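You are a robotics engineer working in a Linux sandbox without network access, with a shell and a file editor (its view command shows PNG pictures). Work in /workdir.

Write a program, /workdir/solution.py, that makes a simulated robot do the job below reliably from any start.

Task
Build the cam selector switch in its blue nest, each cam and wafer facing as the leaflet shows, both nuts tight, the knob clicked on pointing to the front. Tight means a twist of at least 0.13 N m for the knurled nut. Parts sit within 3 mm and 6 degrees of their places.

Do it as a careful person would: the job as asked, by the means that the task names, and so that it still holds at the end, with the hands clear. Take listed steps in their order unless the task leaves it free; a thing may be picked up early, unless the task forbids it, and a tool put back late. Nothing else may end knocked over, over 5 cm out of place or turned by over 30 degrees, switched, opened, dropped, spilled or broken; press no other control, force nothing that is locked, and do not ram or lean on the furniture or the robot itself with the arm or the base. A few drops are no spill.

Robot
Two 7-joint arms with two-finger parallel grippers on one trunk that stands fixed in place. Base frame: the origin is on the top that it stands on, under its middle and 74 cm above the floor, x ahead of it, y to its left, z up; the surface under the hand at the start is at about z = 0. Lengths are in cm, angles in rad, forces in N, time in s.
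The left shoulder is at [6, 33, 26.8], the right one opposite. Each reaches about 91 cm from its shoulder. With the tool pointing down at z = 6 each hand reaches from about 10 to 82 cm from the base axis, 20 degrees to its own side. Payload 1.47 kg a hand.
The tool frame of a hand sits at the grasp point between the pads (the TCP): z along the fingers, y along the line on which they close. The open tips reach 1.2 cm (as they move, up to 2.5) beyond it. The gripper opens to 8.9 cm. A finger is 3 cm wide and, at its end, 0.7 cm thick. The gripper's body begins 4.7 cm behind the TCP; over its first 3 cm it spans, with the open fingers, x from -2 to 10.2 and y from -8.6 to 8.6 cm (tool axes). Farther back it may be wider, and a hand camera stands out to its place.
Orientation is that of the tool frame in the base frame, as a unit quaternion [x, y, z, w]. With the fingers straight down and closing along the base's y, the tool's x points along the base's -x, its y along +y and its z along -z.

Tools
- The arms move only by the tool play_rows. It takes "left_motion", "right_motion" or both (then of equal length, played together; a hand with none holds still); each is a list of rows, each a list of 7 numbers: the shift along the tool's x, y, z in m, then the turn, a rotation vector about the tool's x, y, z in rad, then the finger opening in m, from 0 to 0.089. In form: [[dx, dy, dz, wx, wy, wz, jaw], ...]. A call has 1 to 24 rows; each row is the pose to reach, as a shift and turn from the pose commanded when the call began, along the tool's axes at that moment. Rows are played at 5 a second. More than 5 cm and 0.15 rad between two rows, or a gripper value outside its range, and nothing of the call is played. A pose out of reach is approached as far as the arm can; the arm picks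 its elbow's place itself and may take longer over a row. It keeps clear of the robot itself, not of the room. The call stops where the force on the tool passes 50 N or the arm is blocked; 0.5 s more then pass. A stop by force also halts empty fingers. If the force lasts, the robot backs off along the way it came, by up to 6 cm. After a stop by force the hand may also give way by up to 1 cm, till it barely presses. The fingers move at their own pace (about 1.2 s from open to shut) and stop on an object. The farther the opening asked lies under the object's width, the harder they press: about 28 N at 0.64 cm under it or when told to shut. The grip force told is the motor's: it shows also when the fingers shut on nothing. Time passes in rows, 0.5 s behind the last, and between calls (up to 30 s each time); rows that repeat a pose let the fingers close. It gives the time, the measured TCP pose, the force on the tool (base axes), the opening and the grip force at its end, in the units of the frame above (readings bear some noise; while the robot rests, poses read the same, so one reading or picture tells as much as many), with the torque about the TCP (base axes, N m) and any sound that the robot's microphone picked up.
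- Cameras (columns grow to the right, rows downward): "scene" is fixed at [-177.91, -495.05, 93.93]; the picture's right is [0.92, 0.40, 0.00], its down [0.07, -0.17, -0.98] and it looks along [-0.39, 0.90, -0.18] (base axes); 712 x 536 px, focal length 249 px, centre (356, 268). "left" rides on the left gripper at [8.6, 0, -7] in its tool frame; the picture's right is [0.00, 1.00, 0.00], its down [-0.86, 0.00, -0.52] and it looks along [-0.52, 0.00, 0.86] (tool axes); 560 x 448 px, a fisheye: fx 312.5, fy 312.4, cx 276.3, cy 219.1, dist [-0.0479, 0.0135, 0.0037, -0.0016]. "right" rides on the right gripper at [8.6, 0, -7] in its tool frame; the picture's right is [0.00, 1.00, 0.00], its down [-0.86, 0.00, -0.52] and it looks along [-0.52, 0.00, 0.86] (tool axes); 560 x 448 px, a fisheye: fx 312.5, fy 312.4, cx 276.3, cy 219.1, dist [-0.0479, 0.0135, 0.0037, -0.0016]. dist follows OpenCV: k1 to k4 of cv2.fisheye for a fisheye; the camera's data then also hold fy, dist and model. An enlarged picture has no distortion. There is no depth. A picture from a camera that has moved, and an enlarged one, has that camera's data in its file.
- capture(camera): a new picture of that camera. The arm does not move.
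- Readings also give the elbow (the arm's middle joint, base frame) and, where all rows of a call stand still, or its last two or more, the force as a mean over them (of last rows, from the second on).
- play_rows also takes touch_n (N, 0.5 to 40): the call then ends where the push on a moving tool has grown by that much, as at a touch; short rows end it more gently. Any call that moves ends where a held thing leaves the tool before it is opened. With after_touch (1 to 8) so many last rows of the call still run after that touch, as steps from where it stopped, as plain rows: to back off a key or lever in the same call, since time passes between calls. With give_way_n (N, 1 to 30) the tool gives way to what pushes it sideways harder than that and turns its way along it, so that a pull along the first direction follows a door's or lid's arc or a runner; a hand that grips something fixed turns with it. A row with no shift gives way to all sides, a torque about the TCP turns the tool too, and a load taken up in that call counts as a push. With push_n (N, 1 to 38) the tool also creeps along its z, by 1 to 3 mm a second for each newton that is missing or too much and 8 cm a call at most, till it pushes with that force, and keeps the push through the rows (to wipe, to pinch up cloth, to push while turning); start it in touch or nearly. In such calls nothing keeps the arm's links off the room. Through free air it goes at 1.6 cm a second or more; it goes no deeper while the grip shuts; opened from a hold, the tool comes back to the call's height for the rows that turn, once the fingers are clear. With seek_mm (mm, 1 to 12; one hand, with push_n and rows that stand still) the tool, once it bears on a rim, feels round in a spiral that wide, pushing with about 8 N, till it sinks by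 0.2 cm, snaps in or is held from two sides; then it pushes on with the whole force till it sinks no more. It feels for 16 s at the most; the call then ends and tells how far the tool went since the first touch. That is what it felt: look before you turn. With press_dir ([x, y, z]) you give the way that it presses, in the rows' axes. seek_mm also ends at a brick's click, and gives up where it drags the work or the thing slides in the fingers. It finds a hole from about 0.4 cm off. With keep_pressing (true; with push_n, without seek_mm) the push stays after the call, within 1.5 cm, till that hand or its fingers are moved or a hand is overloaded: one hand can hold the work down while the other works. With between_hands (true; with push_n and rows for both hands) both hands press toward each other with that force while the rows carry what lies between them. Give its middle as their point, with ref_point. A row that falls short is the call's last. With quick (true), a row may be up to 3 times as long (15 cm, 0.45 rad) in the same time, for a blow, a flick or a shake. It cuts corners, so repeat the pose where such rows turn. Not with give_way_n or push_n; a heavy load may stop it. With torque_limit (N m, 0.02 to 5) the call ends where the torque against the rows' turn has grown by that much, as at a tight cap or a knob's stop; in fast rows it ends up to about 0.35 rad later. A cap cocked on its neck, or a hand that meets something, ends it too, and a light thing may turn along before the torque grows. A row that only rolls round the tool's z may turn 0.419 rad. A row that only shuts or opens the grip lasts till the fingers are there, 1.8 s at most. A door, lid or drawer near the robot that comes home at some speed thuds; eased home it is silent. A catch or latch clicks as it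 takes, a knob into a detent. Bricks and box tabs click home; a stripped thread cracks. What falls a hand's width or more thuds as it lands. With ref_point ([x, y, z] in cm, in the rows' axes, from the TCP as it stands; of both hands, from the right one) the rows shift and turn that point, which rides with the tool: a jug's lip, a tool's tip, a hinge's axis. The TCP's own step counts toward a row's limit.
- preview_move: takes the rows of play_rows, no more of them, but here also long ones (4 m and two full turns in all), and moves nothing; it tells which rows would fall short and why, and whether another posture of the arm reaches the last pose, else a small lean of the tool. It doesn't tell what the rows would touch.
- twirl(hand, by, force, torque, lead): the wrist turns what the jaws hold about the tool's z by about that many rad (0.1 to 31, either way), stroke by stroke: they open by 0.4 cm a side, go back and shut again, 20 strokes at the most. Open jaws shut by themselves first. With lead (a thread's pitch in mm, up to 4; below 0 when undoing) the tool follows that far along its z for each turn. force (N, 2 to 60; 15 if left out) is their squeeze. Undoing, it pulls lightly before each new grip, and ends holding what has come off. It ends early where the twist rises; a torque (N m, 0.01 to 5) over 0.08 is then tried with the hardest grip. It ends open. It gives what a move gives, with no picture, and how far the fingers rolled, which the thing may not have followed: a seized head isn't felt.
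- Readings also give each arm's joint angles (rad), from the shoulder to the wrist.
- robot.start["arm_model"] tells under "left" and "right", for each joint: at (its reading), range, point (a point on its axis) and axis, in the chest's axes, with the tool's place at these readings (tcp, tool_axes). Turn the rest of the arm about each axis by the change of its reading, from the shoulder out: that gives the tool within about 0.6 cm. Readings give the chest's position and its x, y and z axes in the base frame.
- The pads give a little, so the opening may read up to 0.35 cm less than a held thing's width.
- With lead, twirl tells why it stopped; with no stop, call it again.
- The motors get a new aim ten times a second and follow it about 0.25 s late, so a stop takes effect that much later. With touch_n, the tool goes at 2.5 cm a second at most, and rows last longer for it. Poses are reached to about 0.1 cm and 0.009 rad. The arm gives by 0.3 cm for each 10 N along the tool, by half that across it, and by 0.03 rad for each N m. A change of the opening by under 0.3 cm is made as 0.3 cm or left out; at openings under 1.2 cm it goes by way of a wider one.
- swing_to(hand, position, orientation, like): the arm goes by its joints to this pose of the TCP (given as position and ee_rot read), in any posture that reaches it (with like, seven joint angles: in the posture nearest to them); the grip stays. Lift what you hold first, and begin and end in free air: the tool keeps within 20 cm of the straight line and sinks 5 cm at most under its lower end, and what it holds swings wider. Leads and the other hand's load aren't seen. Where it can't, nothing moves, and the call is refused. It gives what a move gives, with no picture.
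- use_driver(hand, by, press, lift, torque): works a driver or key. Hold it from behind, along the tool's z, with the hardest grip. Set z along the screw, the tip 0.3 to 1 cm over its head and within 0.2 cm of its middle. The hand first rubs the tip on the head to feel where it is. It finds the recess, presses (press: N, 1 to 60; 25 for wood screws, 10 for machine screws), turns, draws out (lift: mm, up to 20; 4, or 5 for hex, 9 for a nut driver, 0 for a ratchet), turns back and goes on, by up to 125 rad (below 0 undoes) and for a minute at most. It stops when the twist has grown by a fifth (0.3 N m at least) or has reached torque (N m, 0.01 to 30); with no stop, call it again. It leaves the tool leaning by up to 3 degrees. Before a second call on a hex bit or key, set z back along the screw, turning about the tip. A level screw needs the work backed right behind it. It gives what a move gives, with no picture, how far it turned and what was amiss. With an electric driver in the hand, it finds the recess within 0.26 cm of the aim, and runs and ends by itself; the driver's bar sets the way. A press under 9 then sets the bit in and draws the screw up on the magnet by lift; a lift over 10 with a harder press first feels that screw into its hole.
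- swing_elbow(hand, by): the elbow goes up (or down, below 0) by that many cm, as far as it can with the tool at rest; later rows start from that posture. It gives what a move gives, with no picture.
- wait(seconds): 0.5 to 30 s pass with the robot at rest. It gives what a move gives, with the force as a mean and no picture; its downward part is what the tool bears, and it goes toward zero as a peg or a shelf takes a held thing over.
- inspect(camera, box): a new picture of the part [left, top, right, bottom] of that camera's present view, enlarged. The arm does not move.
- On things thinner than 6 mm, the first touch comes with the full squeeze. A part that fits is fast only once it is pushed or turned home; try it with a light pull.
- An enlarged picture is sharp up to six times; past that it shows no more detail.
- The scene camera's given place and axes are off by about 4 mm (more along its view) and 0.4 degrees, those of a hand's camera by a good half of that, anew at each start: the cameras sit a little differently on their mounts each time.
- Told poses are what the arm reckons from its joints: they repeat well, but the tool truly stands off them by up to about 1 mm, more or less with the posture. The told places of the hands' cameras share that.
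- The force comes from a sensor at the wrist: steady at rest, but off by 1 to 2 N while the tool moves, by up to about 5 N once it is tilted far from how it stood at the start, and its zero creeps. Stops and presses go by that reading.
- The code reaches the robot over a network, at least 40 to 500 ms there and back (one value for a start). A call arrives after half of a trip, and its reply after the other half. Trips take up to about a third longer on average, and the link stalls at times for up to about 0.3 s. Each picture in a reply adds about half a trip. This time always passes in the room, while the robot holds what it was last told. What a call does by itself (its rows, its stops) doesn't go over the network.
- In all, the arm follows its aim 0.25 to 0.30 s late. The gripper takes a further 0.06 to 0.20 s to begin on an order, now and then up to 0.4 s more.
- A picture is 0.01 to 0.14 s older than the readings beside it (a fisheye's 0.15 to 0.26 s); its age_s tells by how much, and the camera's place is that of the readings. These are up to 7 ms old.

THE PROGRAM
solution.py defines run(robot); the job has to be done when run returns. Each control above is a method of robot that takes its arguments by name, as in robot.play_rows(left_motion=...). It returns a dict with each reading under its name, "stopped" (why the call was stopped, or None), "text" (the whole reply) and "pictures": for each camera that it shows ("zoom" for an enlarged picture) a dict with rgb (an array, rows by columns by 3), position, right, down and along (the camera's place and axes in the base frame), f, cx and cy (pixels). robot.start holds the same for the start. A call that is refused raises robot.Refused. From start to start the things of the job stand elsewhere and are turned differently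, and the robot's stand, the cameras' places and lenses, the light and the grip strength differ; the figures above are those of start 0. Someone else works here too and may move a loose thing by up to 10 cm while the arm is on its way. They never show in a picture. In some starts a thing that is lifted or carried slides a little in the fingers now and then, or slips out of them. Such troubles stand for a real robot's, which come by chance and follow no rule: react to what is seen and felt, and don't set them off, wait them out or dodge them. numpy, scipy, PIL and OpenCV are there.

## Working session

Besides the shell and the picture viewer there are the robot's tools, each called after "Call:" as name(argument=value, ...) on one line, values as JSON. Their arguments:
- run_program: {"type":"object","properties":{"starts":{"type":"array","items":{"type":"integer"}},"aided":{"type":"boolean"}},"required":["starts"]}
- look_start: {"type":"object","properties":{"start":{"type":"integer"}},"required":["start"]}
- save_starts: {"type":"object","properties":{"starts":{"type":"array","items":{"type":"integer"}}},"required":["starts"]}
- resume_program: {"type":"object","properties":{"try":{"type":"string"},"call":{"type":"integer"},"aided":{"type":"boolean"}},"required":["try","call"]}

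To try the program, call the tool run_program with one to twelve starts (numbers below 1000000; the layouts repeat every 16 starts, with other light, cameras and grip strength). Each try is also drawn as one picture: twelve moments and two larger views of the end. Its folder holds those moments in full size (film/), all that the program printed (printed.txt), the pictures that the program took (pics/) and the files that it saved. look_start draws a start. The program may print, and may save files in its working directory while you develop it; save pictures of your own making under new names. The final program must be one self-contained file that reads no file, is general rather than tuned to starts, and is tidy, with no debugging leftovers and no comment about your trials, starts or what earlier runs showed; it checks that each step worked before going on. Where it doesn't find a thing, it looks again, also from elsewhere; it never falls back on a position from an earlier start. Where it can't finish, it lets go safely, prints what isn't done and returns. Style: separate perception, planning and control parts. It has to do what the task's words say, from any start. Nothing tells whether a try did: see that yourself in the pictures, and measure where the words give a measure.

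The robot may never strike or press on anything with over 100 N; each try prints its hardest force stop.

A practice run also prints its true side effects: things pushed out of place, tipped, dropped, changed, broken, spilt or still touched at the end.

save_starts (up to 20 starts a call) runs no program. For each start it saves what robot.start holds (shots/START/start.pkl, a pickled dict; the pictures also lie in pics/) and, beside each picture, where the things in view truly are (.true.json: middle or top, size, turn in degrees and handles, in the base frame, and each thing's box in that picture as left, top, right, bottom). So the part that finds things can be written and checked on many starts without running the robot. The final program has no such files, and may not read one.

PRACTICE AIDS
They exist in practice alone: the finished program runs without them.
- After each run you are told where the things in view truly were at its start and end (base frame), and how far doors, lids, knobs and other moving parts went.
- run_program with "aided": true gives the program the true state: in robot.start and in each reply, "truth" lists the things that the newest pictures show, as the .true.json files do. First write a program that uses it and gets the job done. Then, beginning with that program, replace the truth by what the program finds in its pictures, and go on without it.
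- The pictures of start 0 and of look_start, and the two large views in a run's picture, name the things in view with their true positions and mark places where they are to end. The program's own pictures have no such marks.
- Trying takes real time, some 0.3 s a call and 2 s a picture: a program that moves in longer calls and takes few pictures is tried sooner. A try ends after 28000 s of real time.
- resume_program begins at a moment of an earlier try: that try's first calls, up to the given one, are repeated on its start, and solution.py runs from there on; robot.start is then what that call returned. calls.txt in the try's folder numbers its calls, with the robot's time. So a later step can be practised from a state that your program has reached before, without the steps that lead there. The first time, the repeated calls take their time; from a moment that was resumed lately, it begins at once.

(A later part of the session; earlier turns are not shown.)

View /tmp/ov0.png

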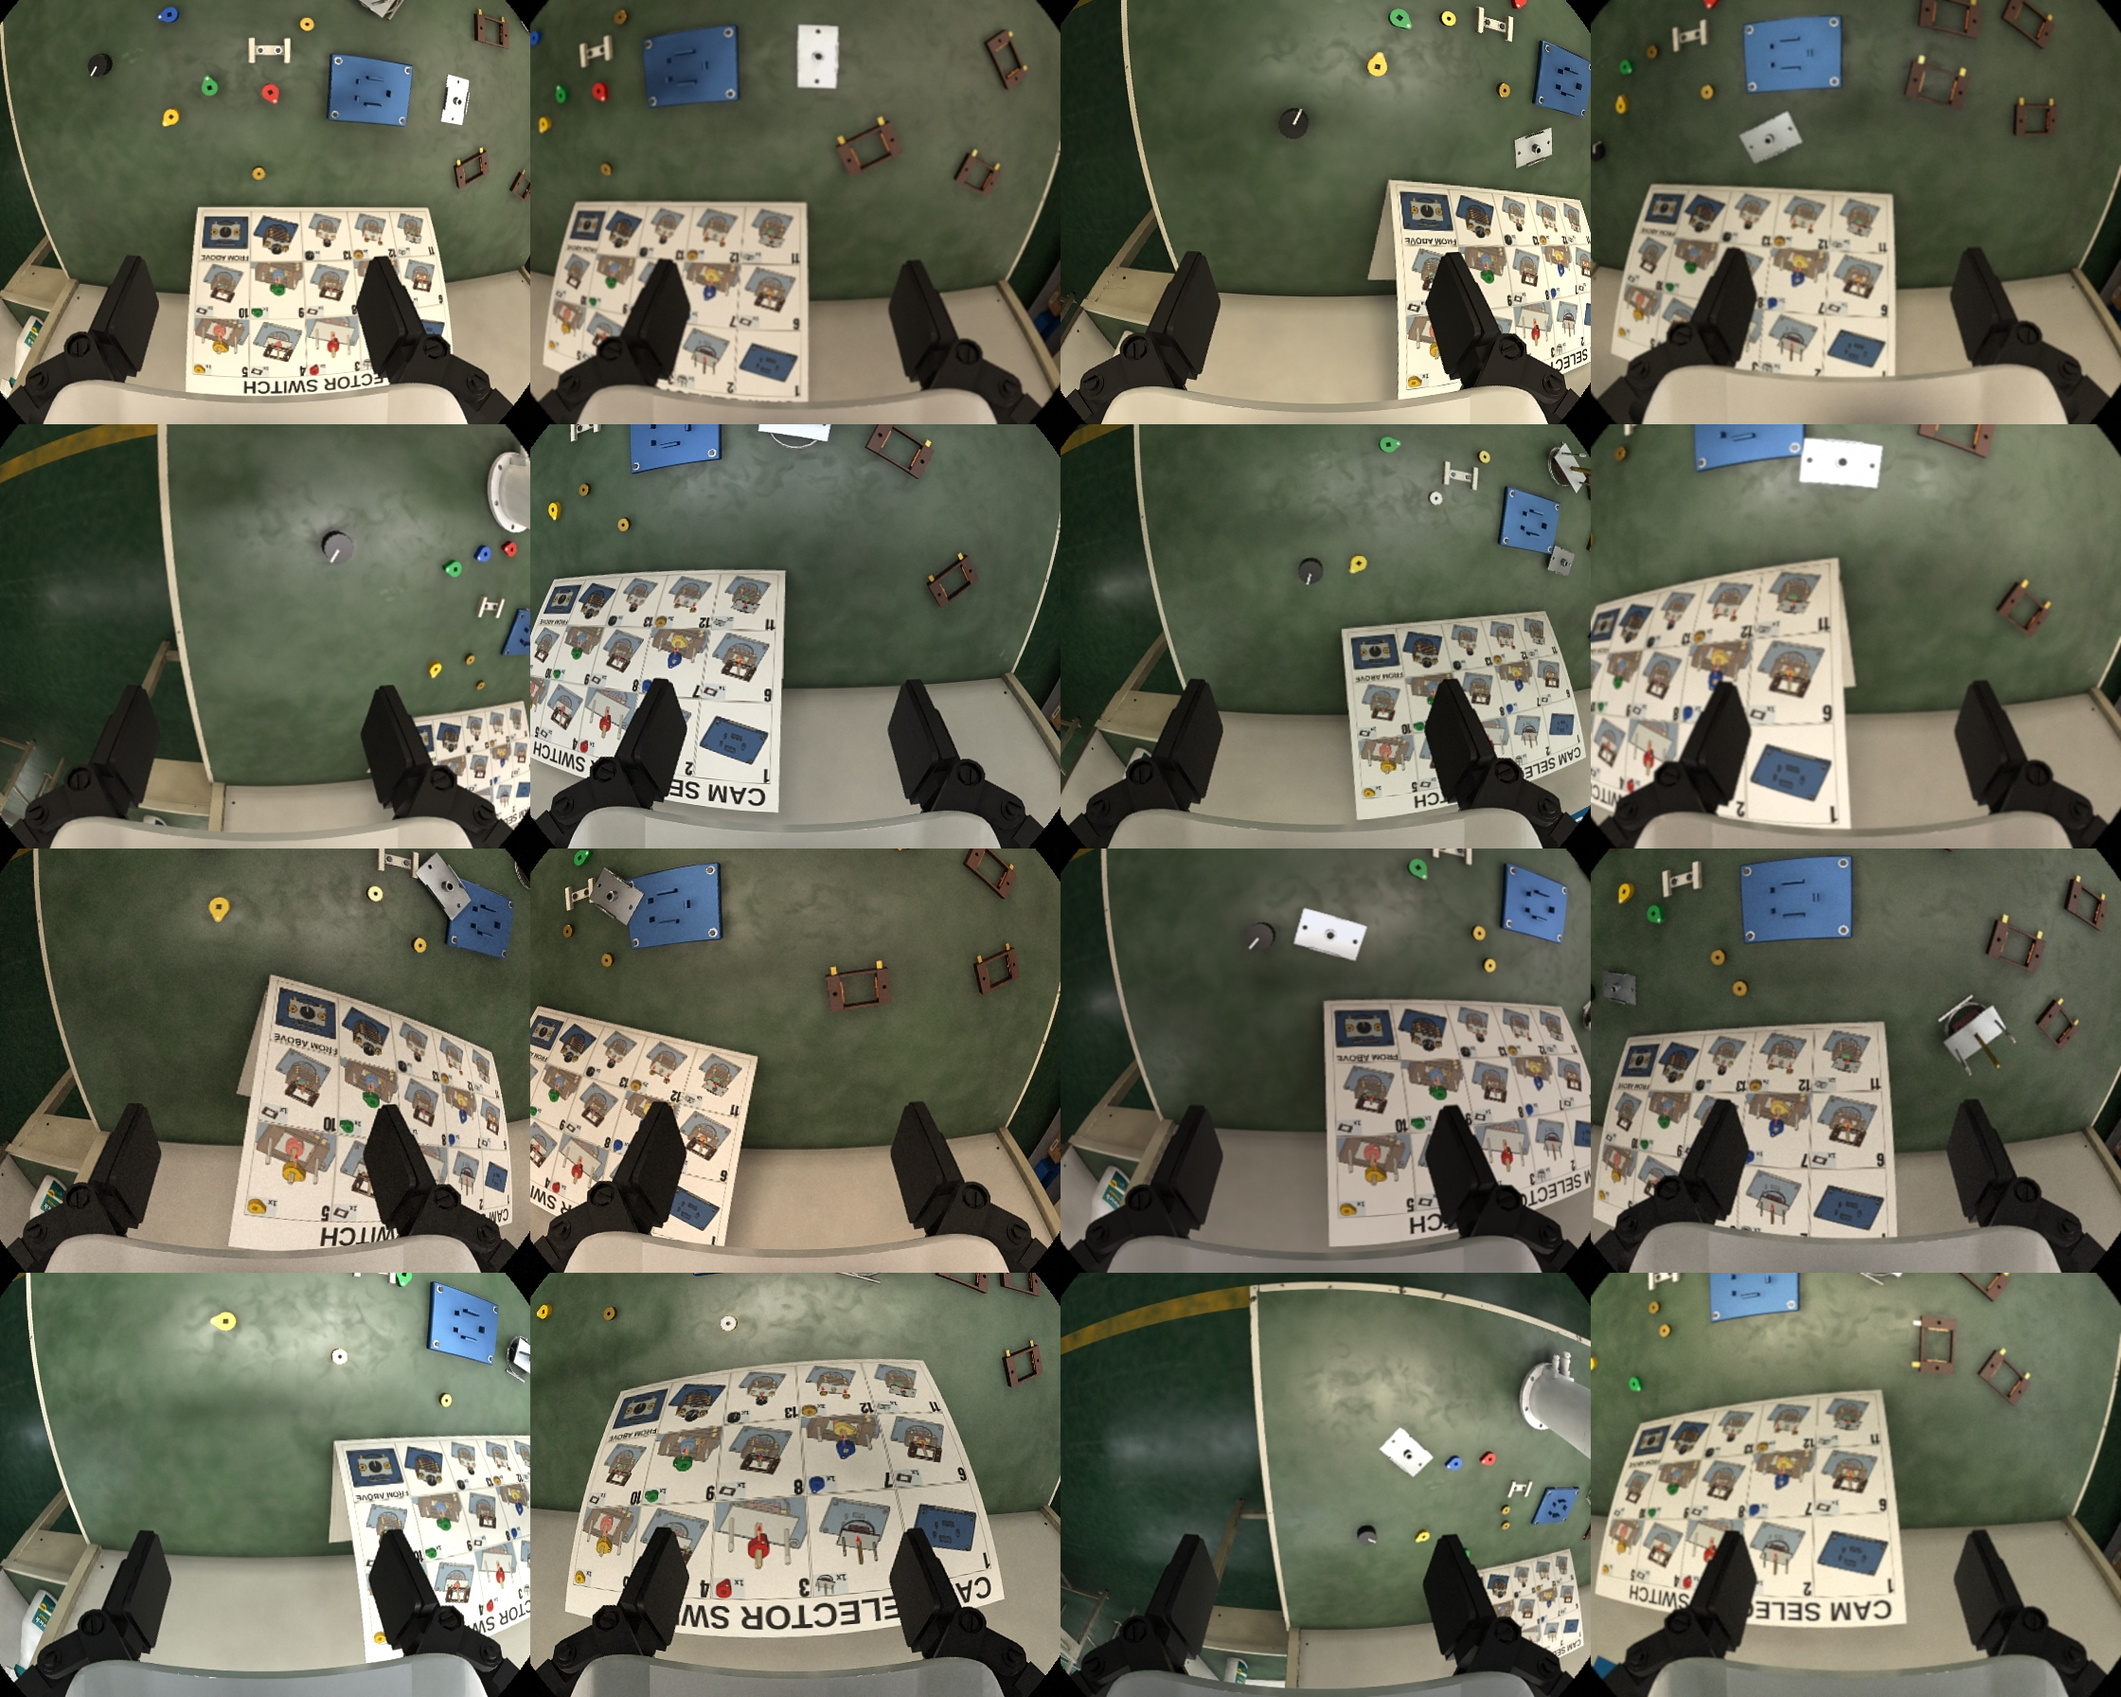

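```bash
mkdir -p /workdir/dev; cd /workdir; cat > dev/lib0.py <<'E'
import numpy as np, pickle, cv2
from scipy.spatial.transform import Rotation as Rot
DOWN=np.array([[-1.,0,0],[0,1,0],[0,0,-1]])
def Rz(a): return Rot.from_rotvec([0,0,a]).as_matrix()
def Ry(a): return Rot.from_rotvec([0,a,0]).as_matrix()
def Rx(a): return Rot.from_rotvec([a,0,0]).as_matrix()
class B:
    def __init__(s,robot):
        s.r=robot; s.last=robot.start; s.jaw={h:min(0.089,robot.start[h+'_finger_gap']/100) for h in('left','right')}; s.n=0
    def pose(s,h):
        return np.array(s.last[h+'_position'],float),Rot.from_quat(s.last[h+'_ee_rot']).as_matrix()
    def go(s,h,p,R=None,jaw=None,step=4.5,**kw):
        p=np.array(p,float)
        if jaw is not None: s.jaw[h]=jaw/100
        while True:
            p0,R0=s.pose(h)
            if R is None: R=R0
            d=R0.T@(p-p0); w=Rot.from_matrix(R0.T@R).as_rotvec()
            n=max(1,int(np.ceil(max(np.linalg.norm(d)/step,np.linalg.norm(w)/0.14))))
            rows=[list(d*k/n/100)+list(w*k/n)+[s.jaw[h]] for k in range(1,min(n,24)+1)]
            s.last=s.r.play_rows(**{h+'_motion':rows},**kw)
            if s.last['stopped']: print('STOP',s.last['stopped']); break
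            if n<=24: break
        return s.last
    def save(s,pic,name):
        cv2.imwrite(name+'.png',pic['rgb'][:,:,::-1])
        pickle.dump(pic,open(name+'.pkl','wb'))
    def cap(s,h,name):
        r=s.r.capture(camera=h); s.save(r['pictures'][h],name); return r
    def zoom(s,h,box,name):
        r=s.r.inspect(camera=h,box=[int(b) for b in box]); s.save(r['pictures']['zoom'],name); return r
def project(pic,P):
    P=np.atleast_2d(P)-pic['position']
    x,y,z=P@pic['right'],P@pic['down'],P@pic['along']
    if pic.get('model')=='fisheye':
        r=np.hypot(x,y); th=np.arctan2(r,z); k=pic['dist']
        td=th*(1+k[0]*th**2+k[1]*th**4+k[2]*th**6+k[3]*th**8)
        s=td/np.maximum(r,1e-9)
        return np.c_[pic['cx']+pic['f']*x*s,pic['cy']+pic['fy']*y*s]
    return np.c_[pic['cx']+pic['f']*x/z,pic['cy']+pic.get('fy',pic['f'])*y/z]
E
cat dev/lib0.py > solution.py; cat >> solution.py <<'E'
def run(robot):
    b=B(robot)
    b.go('left',[35,35,35],DOWN)
    r=b.go('right',[40,-8.8,38],Ry(-0.45)@DOWN)
    print(r['text']); print(r.keys(), r['pictures'].keys())
    r=b.cap('right','leaf')
    print(r['text'])
    pic=r['pictures']['right']
    u=project(pic,[[50.5,-30,0],[50.5,12.2,0],[69,-30,26.5],[69,12.2,26.5]]); print(u)
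    r=b.zoom('right',[100,0,460,290],'leafz')
    print(r['text']); print({k:v for k,v in r['pictures']['zoom'].items() if k!='rgb'}, r['pictures']['zoom']['rgb'].shape)
E
```

```text
(no output)
```

Call:
run_program(starts=[0], aided=true)

```text
start 0: the program ran to its end; ended at 4 s after 4 calls; force stops 0; side effects: none; picture: runs/002_start0/film.png
truly, at the start (base frame, cm): oven thermostat middle [14.8, -2.4, 5.1], turned -31.0 degrees; red switch cam middle [31.9, -17.7, 0.5], turned 26.0 degrees; contact wafer middle [15.1, 20.1, 0.5], turned -85.0 degrees; yellow switch cam middle [35.0, -32.6, 0.5], turned -46.0 degrees; contact wafer middle [41.6, 20.5, 0.5], turned -60.0 degrees; blue switch cam middle [19.3, -32.1, 0.5], turned -85.0 degrees; contact wafer middle [25.4, 42.2, 0.5], turned -139.0 degrees; green switch cam middle [30.4, -26.4, 0.5], turned -168.0 degrees; contact wafer middle [44.8, 40.4, 0.5], turned -109.0 degrees; selector front plate middle [29.9, 13.3, 0.7], turned 180.0 degrees; knurled nut middle [21.5, -13.0, 0.6], turned -128.0 degrees; knurled nut middle [44.2, -19.5, 0.6], turned -96.0 degrees; selector knob middle [25.1, -43.4, 1.0], turned 48.0 degrees; selector switch leaflet middle [60.2, -8.8, 13.3], turned -90.0 degrees
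truly, at the end (base frame, cm): oven thermostat middle [14.8, -2.4, 5.1], turned -31.0 degrees; red switch cam middle [31.9, -17.7, 0.5], turned 26.0 degrees; contact wafer middle [15.1, 20.1, 0.5], turned -85.0 degrees; yellow switch cam middle [35.0, -32.6, 0.5], turned -46.0 degrees; contact wafer middle [41.6, 20.5, 0.5], turned -60.0 degrees; blue switch cam middle [19.3, -32.1, 0.5], turned -85.0 degrees; contact wafer middle [25.4, 42.2, 0.5], turned -139.0 degrees; green switch cam middle [30.4, -26.4, 0.5], turned -168.0 degrees; contact wafer middle [44.8, 40.4, 0.5], turned -109.0 degrees; selector front plate middle [29.9, 13.3, 0.7], turned 180.0 degrees; knurled nut middle [21.5, -13.0, 0.6], turned -128.0 degrees; knurled nut middle [44.2, -19.5, 0.6], turned -96.0 degrees; selector knob middle [25.1, -43.4, 1.0], turned 48.0 degrees; selector switch leaflet middle [60.2, -8.8, 13.3], turned -90.0 degrees
clock: 4.0
left_position: [35.09, 34.96, 35.03]
left_ee_rot: [0.0, 1.0, 0.0, 0.0]
left_force: [0.2, 0.3, 0.1]
left_moment: [-0.04, 0.03, -0.01]
left_finger_gap: 8.87
left_grasp_force: 0.0
left_joint angles: [0.578, -0.717, -0.421, 2.238, -0.272, 1.578, -2.89]
left_elbow: [-5.9, 43.3, 52.02]
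right_position: [39.97, -8.72, 38.03]
right_ee_rot: [0.001, 0.975, -0.002, 0.222]
right_force: [-0.6, 0.3, -0.1]
right_moment: [-0.02, -0.07, 0.0]
right_finger_gap: 8.87
right_grasp_force: 0.0
right_joint angles: [1.089, -0.482, -0.239, 2.166, -0.487, 1.182, -2.15]
right_elbow: [2.88, -41.59, 55.09]
right joints allow a turn about the tool's z of: [6.283, -1.047]
chest position: [0.01, 0.01, 26.79]
chest axes: [[1.0, 0.0, 0.0], [0.0, 1.0, 0.0], [0.0, 0.0, 1.0]]
dict_keys(['stopped', 'text', 'clock', 'left_position', 'left_ee_rot', 'left_force', 'left_moment', 'left_finger_gap', 'left_grasp_force', 'left_joint angles', 'left_elbow', 'right_position', 'right_ee_rot', 'right_force', 'right_moment', 'right_finger_gap', 'right_grasp_force', 'right_joint angles', 'right_elbow', "right joints allow a turn about the tool's z of", 'chest position', 'chest axes', 'truth', 'pictures']) dict_keys([])
taken
[[137.95770512  72.32479614]
 [413.28830058  71.52457779]
 [131.6292072  285.57941349]
 [420.01317296 285.64051011]]
1.04 times; it has an f, cx and cy of its own
{'position': array([29.2 , -8.67, 40.74]), 'right': array([ 2.9e-03,  1.0e+00, -6.0e-04]), 'down': array([ 0.5447, -0.0011,  0.8386]), 'along': array([ 0.8386, -0.0028, -0.5447]), 'f': 325.0, 'cx': 271.7, 'cy': 408.0, 'age_s': 0.225} (560, 560, 3)
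```

```bash
cd /workdir; ls -R runs | head -50; cat runs/002_start0/calls.txt; ls
```

```text
runs:
002_start0

runs/002_start0:
calls.txt
film
film.png
leaf.pkl
leaf.png
leafz.pkl
leafz.png
pics
printed.txt
solution.py

runs/002_start0/film:
00_0s.png
01_0s.png
02_0s.png
03_0s.png
04_0s.png
05_0s.png
06_4s.png
07_4s.png
08_4s.png
09_4s.png
10_4s.png
11_4s.png

runs/002_start0/pics:
000_left.json
000_left.png
000_right.json
000_right.png
000_scene.json
000_scene.png
003_right.json
003_right.png
004_zoom.json
004_zoom.png
1 2.6 s play_rows
2 4.0 s play_rows
3 4.1 s capture
4 4.3 s inspect
dev
pics
runs
shots
solution.py
start0
```

View /workdir/runs/002_start0/film.png

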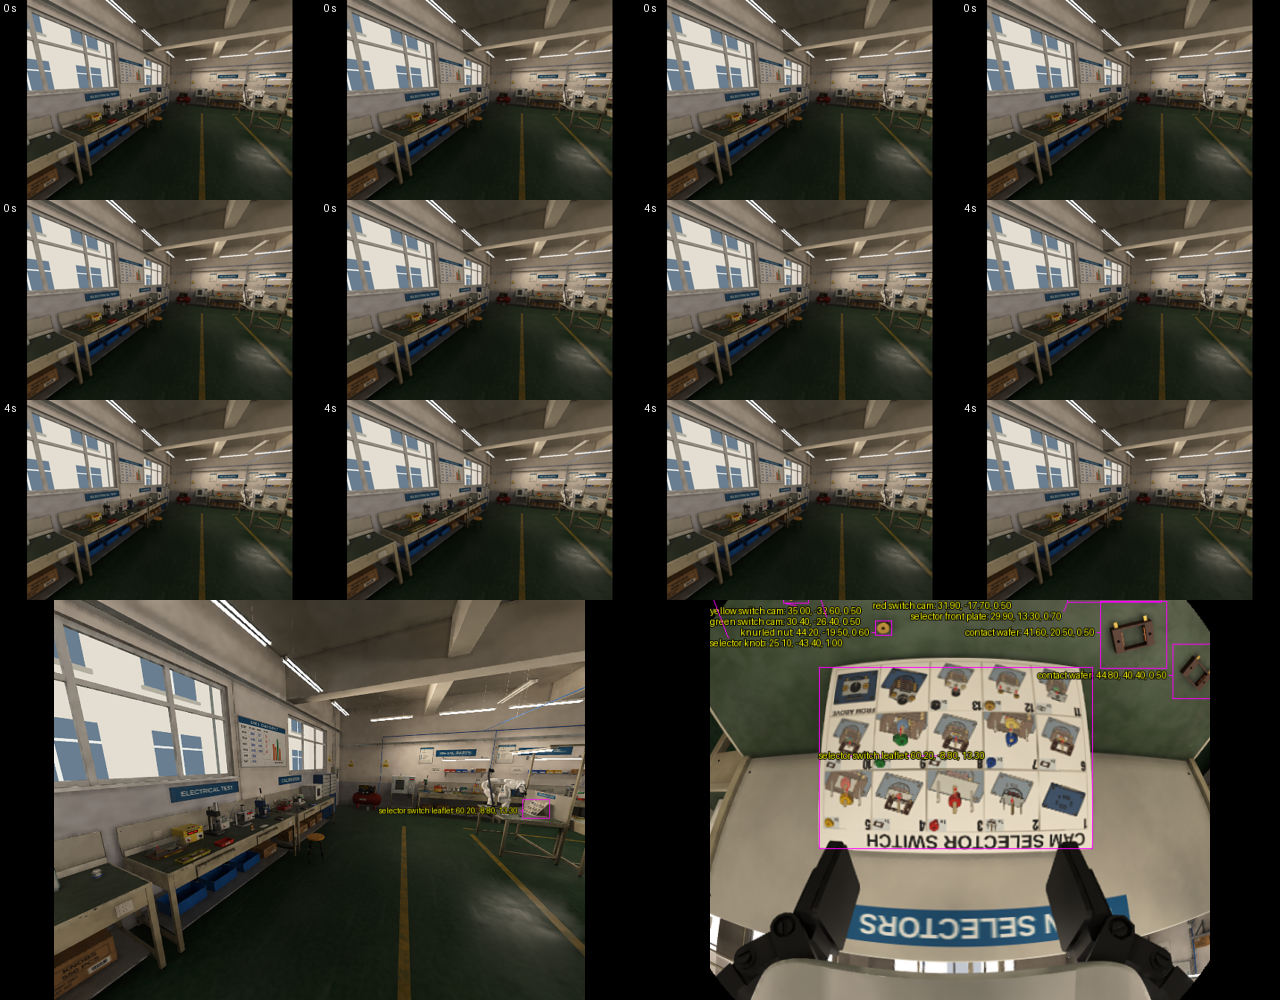

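```bash
cd /workdir; cat dev/lib0.py > solution.py; cat >> solution.py <<'E'
def zat(b,h,pic,P,half,name):
    u=project(pic,P)[0]
    return b.zoom(h,[max(0,u[0]-half),max(0,u[1]-half),min(559,u[0]+half),min(447,u[1]+half)],name)
def run(robot):
    b=B(robot)
    b.go('left',[35,35,35],DOWN)
    k=0
    for row,t in enumerate([0.75,0.46,0.16]):
        for col in range(5):
            y=-8.8+21-4.2-8.4*col
            P=np.array([50.5+t*19.3,y,t*26.5])
            R=Ry(-0.45)@DOWN
            look=Ry(-0.45)@DOWN@np.array([-0.52,0,0.86])
            look=Ry(0.25)@look
            cam=P-look*27
            b.go('right',cam-R@np.array([8.6,0,-7]),R)
            pic=b.r.capture(camera='right')['pictures']['right']
            k+=1
            zat(b,'right',pic,P,62,'panel%02d'%k)
E
```

```text
(no output)
```

Call:
run_program(starts=[0], aided=true)

```text
start 0: the program ran to its end; ended at 30 s after 46 calls; force stops 0; side effects: none; picture: runs/003_start0/film.png
truly, at the start (base frame, cm): oven thermostat middle [14.8, -2.4, 5.1], turned -31.0 degrees; red switch cam middle [31.9, -17.7, 0.5], turned 26.0 degrees; contact wafer middle [15.1, 20.1, 0.5], turned -85.0 degrees; yellow switch cam middle [35.0, -32.6, 0.5], turned -46.0 degrees; contact wafer middle [41.6, 20.5, 0.5], turned -60.0 degrees; blue switch cam middle [19.3, -32.1, 0.5], turned -85.0 degrees; contact wafer middle [25.4, 42.2, 0.5], turned -139.0 degrees; green switch cam middle [30.4, -26.4, 0.5], turned -168.0 degrees; contact wafer middle [44.8, 40.4, 0.5], turned -109.0 degrees; selector front plate middle [29.9, 13.3, 0.7], turned 180.0 degrees; knurled nut middle [21.5, -13.0, 0.6], turned -128.0 degrees; knurled nut middle [44.2, -19.5, 0.6], turned -96.0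 degrees; selector knob middle [25.1, -43.4, 1.0], turned 48.0 degrees; selector switch leaflet middle [60.2, -8.8, 13.3], turned -90.0 degrees
truly, at the end (base frame, cm): oven thermostat middle [14.8, -2.4, 5.1], turned -31.0 degrees; red switch cam middle [31.9, -17.7, 0.5], turned 26.0 degrees; contact wafer middle [15.1, 20.1, 0.5], turned -85.0 degrees; yellow switch cam middle [35.0, -32.6, 0.5], turned -46.0 degrees; contact wafer middle [41.6, 20.5, 0.5], turned -60.0 degrees; blue switch cam middle [19.3, -32.1, 0.5], turned -85.0 degrees; contact wafer middle [25.4, 42.2, 0.5], turned -139.0 degrees; green switch cam middle [30.4, -26.4, 0.5], turned -168.0 degrees; contact wafer middle [44.8, 40.4, 0.5], turned -109.0 degrees; selector front plate middle [29.9, 13.3, 0.7], turned 180.0 degrees; knurled nut middle [21.5, -13.0, 0.6], turned -128.0 degrees; knurled nut middle [44.2, -19.5, 0.6], turned -96.0 degrees; selector knob middle [25.1, -43.4, 1.0], turned 48.0 degrees; selector switch leaflet middle [60.2, -8.8, 13.3], turned -90.0 degrees
```

```bash
cd /workdir; cat > dev/mont.py <<'E'
import sys
from PIL import Image
def mont(files,out,cols,rot=False,size=None):
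    ims=[Image.open(f).convert('RGB') for f in files]
    if rot: ims=[i.rotate(180) for i in ims]
    if size: ims=[i.resize((size,int(size*i.height/i.width)),Image.LANCZOS) for i in ims]
    w=max(i.width for i in ims); h=max(i.height for i in ims)
    W=Image.new('RGB',(w*cols,h*((len(ims)+cols-1)//cols)))
    for k,i in enumerate(ims): W.paste(i,(k%cols*w,k//cols*h))
    W.save(out)
if __name__=='__main__':
    a=sys.argv[1:]; rot='-r' in a; a=[x for x in a if x!='-r']
    size=None
    if '-s' in a: i=a.index('-s'); size=int(a[i+1]); del a[i:i+2]
    mont(a[2:],a[0],int(a[1]),rot,size)
E
python3 dev/mont.py /tmp/m1.png 3 -r runs/003_start0/panel0[1-6].png
python3 dev/mont.py /tmp/m2.png 3 -r runs/003_start0/panel0[7-9].png runs/003_start0/panel1*.png
```

```text
(no output)
```

View /tmp/m1.png

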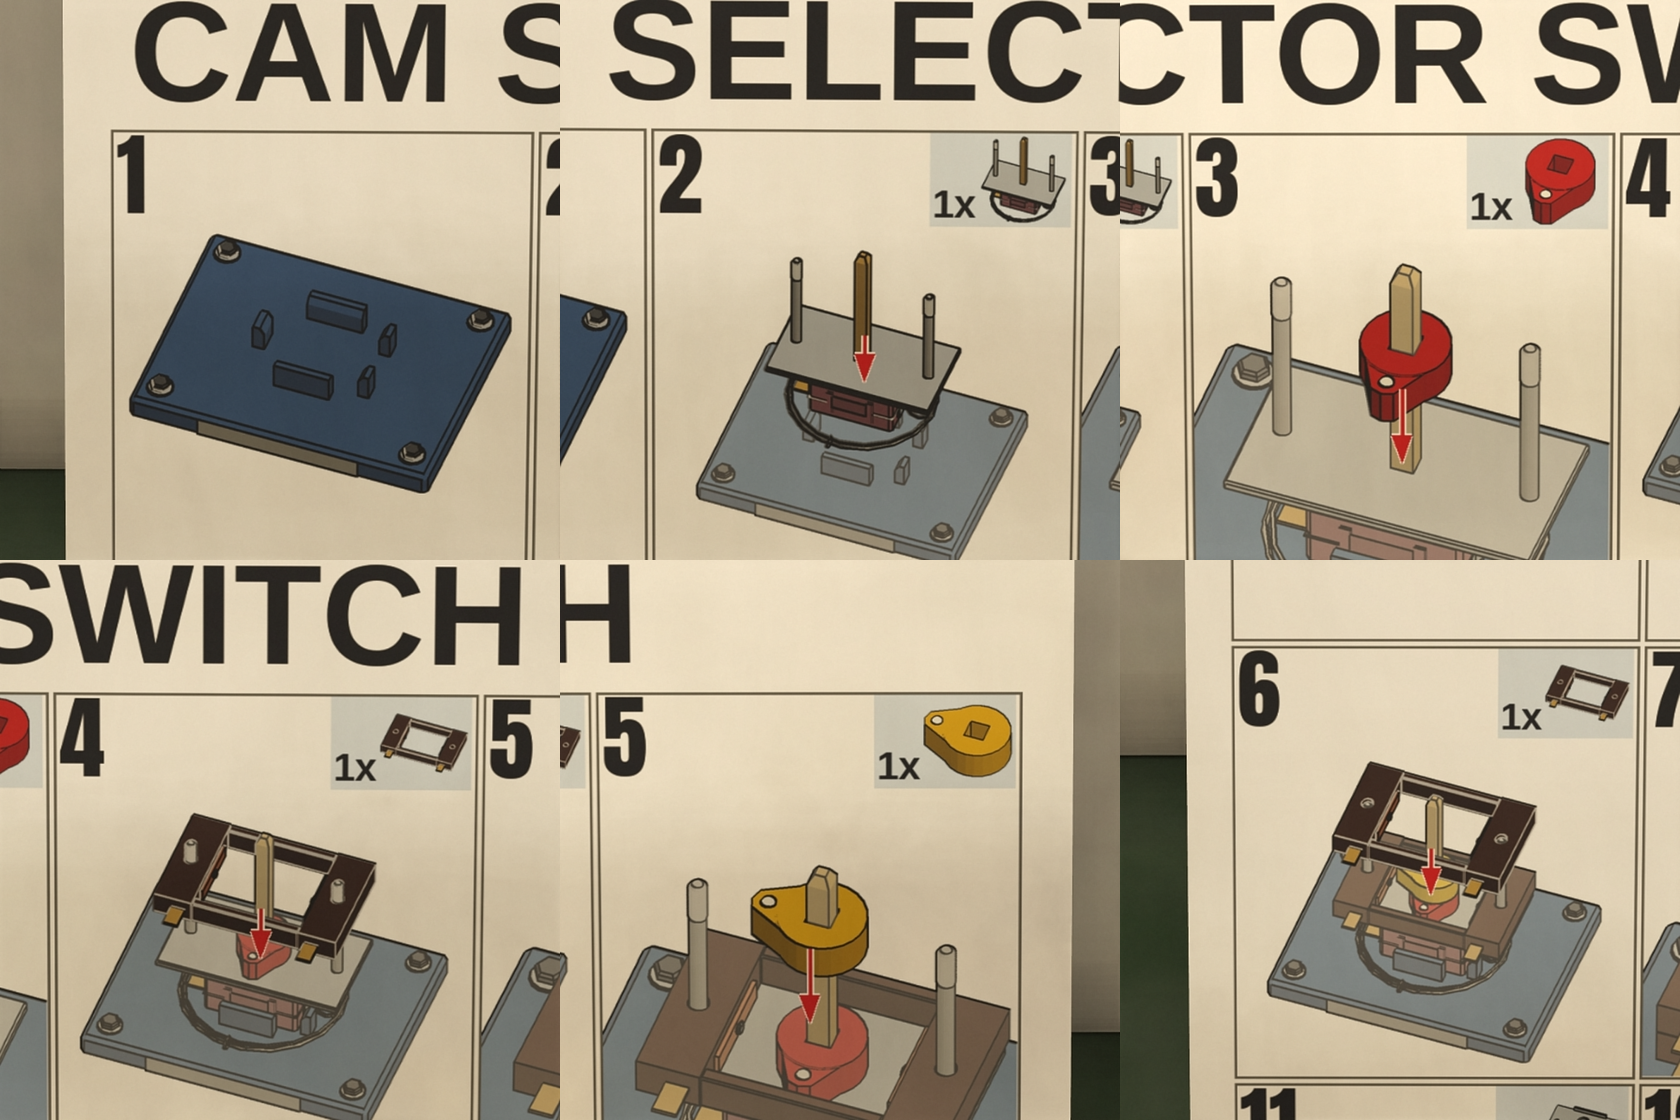

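View /tmp/m2.png

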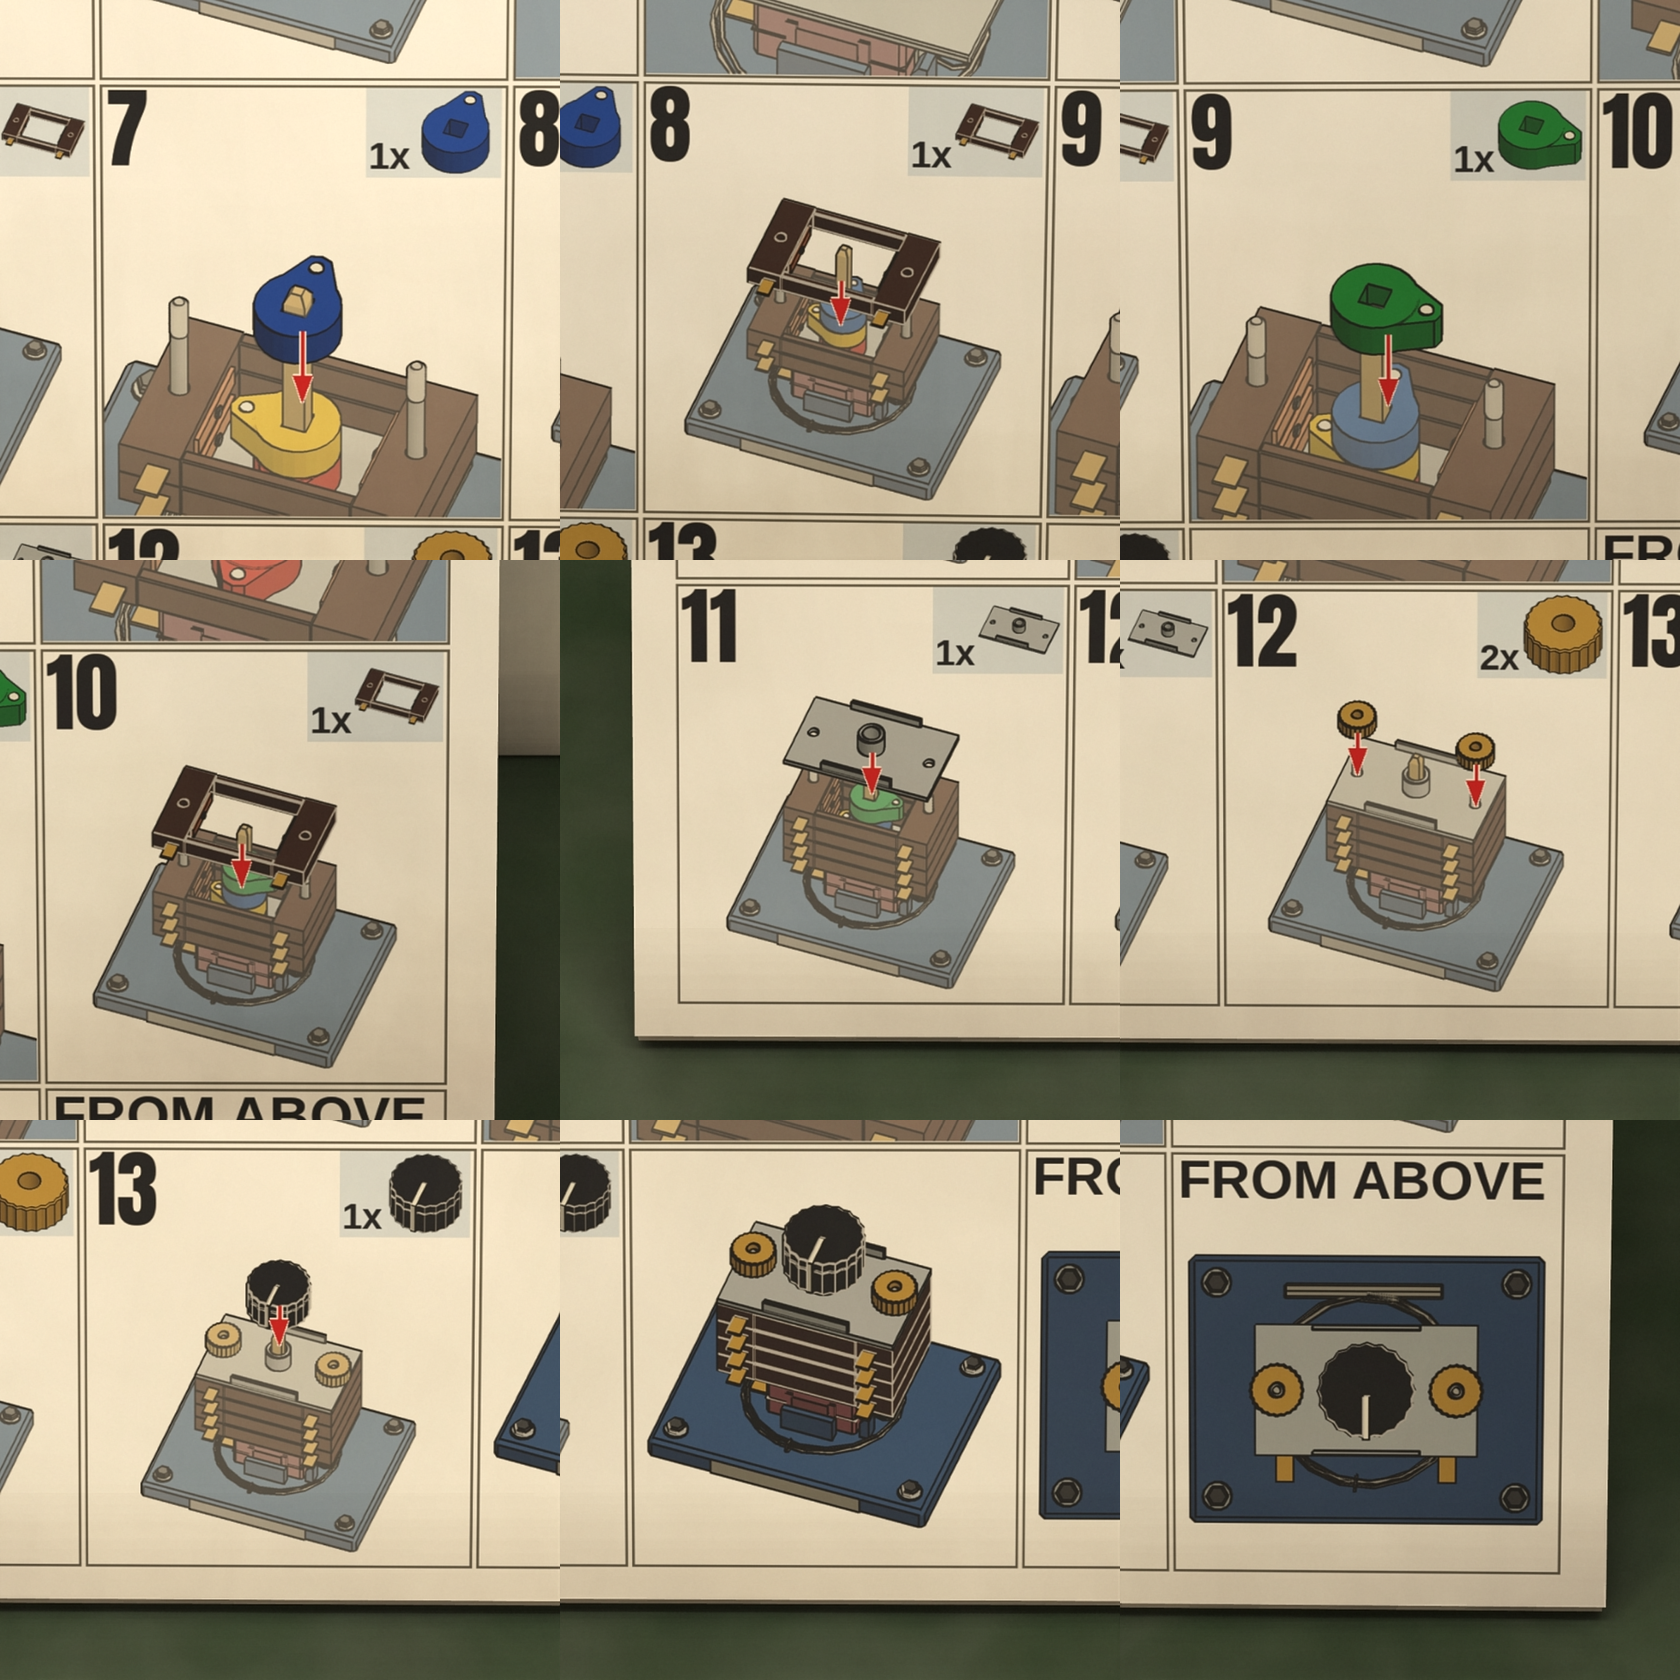

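```bash
cd /workdir; cat >> dev/lib0.py <<'E'
def zat(b,h,pic,P,half,name):
    u=project(pic,P)[0]
    u=np.clip(u,[half,half],[559-half,447-half])
    return b.zoom(h,[u[0]-half,u[1]-half,u[0]+half,u[1]+half],name)
def view(b,h,P,dist,az,el,size,name):
    """camera looks at P from azimuth az (direction of view), elevation el"""
    P=np.array(P,float)
    look=np.array([np.cos(el)*np.cos(az),np.cos(el)*np.sin(az),-np.sin(el)])
    tilt=np.clip(np.radians(75)-el,-0.2,0.8)
    R=Rz(az)@Ry(-tilt)@DOWN
    b.go(h,P-look*dist-R@np.array([8.6,0,-7]),R)
    pic=dict(b.r.start['pictures'][h]); p,R=b.pose(h)
    pic.update(position=p+R@np.array([8.6,0,-7]),right=R@[0,1,0],down=R@[-0.855,0,-0.518],along=R@[-0.518,0,0.855])
    r=zat(b,h,pic,P,size/2/dist*312,name)
    print(name,b.pose(h)[0])
E
cat dev/lib0.py > solution.py; cat >> solution.py <<'E'
def run(robot):
    b=B(robot); d=np.radians
    b.go('left',[35,45,35],DOWN)
    view(b,'right',[31,-4,1],26,0,d(89),17,'nest_top')
    view(b,'right',[31,-4,1],26,0,d(50),17,'nest_obl')
    view(b,'right',[31,-4,1],26,d(80),d(45),17,'nest_obl2')
    view(b,'right',[25.5,-18,1],20,0,d(89),8,'H_top')
    view(b,'right',[25.5,-18,1],20,d(50),d(45),8,'H_obl')
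    view(b,'right',[31.9,-17.7,0.5],16,0,d(89),5,'cam_top')
    view(b,'right',[31.9,-17.7,0.5],20,0,d(45),5,'cam_obl')
    view(b,'right',[21.5,-13,0.5],20,0,d(89),5,'nut_top')
    view(b,'right',[44.2,-19.5,0.5],20,0,d(45),5,'nut_obl')
    view(b,'right',[25.1,-43.4,1],20,0,d(89),6,'knob_top')
    view(b,'right',[25.1,-43.4,1],20,0,d(45),6,'knob_obl')
    b.go('right',[25,-25,30],DOWN)
    view(b,'right',[14.8,-2.4,5],28,d(90),d(89),13,'base_top')
    view(b,'right',[14.8,-2.4,5],28,d(90),d(40),14,'base_obl1')
    view(b,'right',[14.8,-2.4,5],28,d(149),d(35),14,'base_obl2')
    view(b,'right',[14.8,-2.4,5],28,d(59),d(35),14,'base_obl3')
    b.go('right',[30,-40,30],DOWN)
    view(b,'left',[41.6,20.5,0.5],22,0,d(89),11,'wafer_top')
    view(b,'left',[41.6,20.5,0.5],22,0,d(45),11,'wafer_obl')
    view(b,'left',[29.9,13.3,0.5],22,0,d(89),11,'plate_top')
    view(b,'left',[29.9,13.3,0.5],22,d(-60),d(45),11,'plate_obl')
    view(b,'left',[14.8,-2.4,5],28,d(-121),d(35),14,'base_obl4')
    view(b,'left',[14.8,-2.4,5],28,d(-70),d(30),14,'base_obl5')
E
```

```text
(no output)
```

Call:
run_program(starts=[0], aided=true)

```text
start 0: the program ran to its end; ended at 49 s after 45 calls; force stops 0; side effects: none; picture: runs/004_start0/film.png
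truly, at the start (base frame, cm): oven thermostat middle [14.8, -2.4, 5.1], turned -31.0 degrees; red switch cam middle [31.9, -17.7, 0.5], turned 26.0 degrees; contact wafer middle [15.1, 20.1, 0.5], turned -85.0 degrees; yellow switch cam middle [35.0, -32.6, 0.5], turned -46.0 degrees; contact wafer middle [41.6, 20.5, 0.5], turned -60.0 degrees; blue switch cam middle [19.3, -32.1, 0.5], turned -85.0 degrees; contact wafer middle [25.4, 42.2, 0.5], turned -139.0 degrees; green switch cam middle [30.4, -26.4, 0.5], turned -168.0 degrees; contact wafer middle [44.8, 40.4, 0.5], turned -109.0 degrees; selector front plate middle [29.9, 13.3, 0.7], turned 180.0 degrees; knurled nut middle [21.5, -13.0, 0.6], turned -128.0 degrees; knurled nut middle [44.2, -19.5, 0.6], turned -96.0 degrees; selector knob middle [25.1, -43.4, 1.0], turned 48.0 degrees; selector switch leaflet middle [60.2, -8.8, 13.3], turned -90.0 degrees
truly, at the end (base frame, cm): oven thermostat middle [14.8, -2.4, 5.1], turned -31.0 degrees; red switch cam middle [31.9, -17.7, 0.5], turned 26.0 degrees; contact wafer middle [15.1, 20.1, 0.5], turned -85.0 degrees; yellow switch cam middle [35.0, -32.6, 0.5], turned -46.0 degrees; contact wafer middle [41.6, 20.5, 0.5], turned -60.0 degrees; blue switch cam middle [19.3, -32.1, 0.5], turned -85.0 degrees; contact wafer middle [25.4, 42.2, 0.5], turned -139.0 degrees; green switch cam middle [30.4, -26.4, 0.5], turned -168.0 degrees; contact wafer middle [44.8, 40.4, 0.5], turned -109.0 degrees; selector front plate middle [29.9, 13.3, 0.7], turned 180.0 degrees; knurled nut middle [21.5, -13.0, 0.6], turned -128.0 degrees; knurled nut middle [44.2, -19.5, 0.6], turned -96.0 degrees; selector knob middle [25.1, -43.4, 1.0], turned 48.0 degrees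; selector switch leaflet middle [60.2, -8.8, 13.3], turned -90.0 degrees
nest_top [37.6  -3.97 18.45]
nest_obl [25.02 -4.08 18.22]
nest_obl2 [ 29.67 -11.25  17.59]
H_top [ 32.13 -18.08  12.5 ]
H_obl [ 25.33 -19.91  13.2 ]
cam_top [ 38.73 -17.73   7.9 ]
cam_obl [ 28.7  -17.73  12.86]
nut_top [ 28.2  -12.99  11.98]
nut_obl [ 40.97 -19.51  12.8 ]
knob_top [ 31.71 -43.3   12.47]
knob_obl [ 24.48 -43.34  13.13]
base_top [ 24.64 -37.86  18.25]
base_obl1 [ 24.63 -37.85  18.24]
base_obl2 [ 24.8  -26.88  19.5 ]
base_obl3 [ 23.29 -25.26  19.82]
wafer_top [48.19 20.61 13.91]
wafer_obl [36.95 20.5  14.22]
plate_top [36.55 13.3  13.98]
plate_obl [27.6  17.3  14.24]
base_obl4 [26.73 15.9  15.32]
base_obl5 [24.43 15.03 16.06]
```

```bash
cd /workdir/runs/004_start0; python3 ../../dev/mont.py /tmp/m1.png 3 -r nest*.png H_*.png cam_top.png cam_obl.png nut_*.png;  python3 ../../dev/mont.py /tmp/m2.png 4 -r knob*.png wafer*.png plate*.png base*.png
```

```text
(no output)
```

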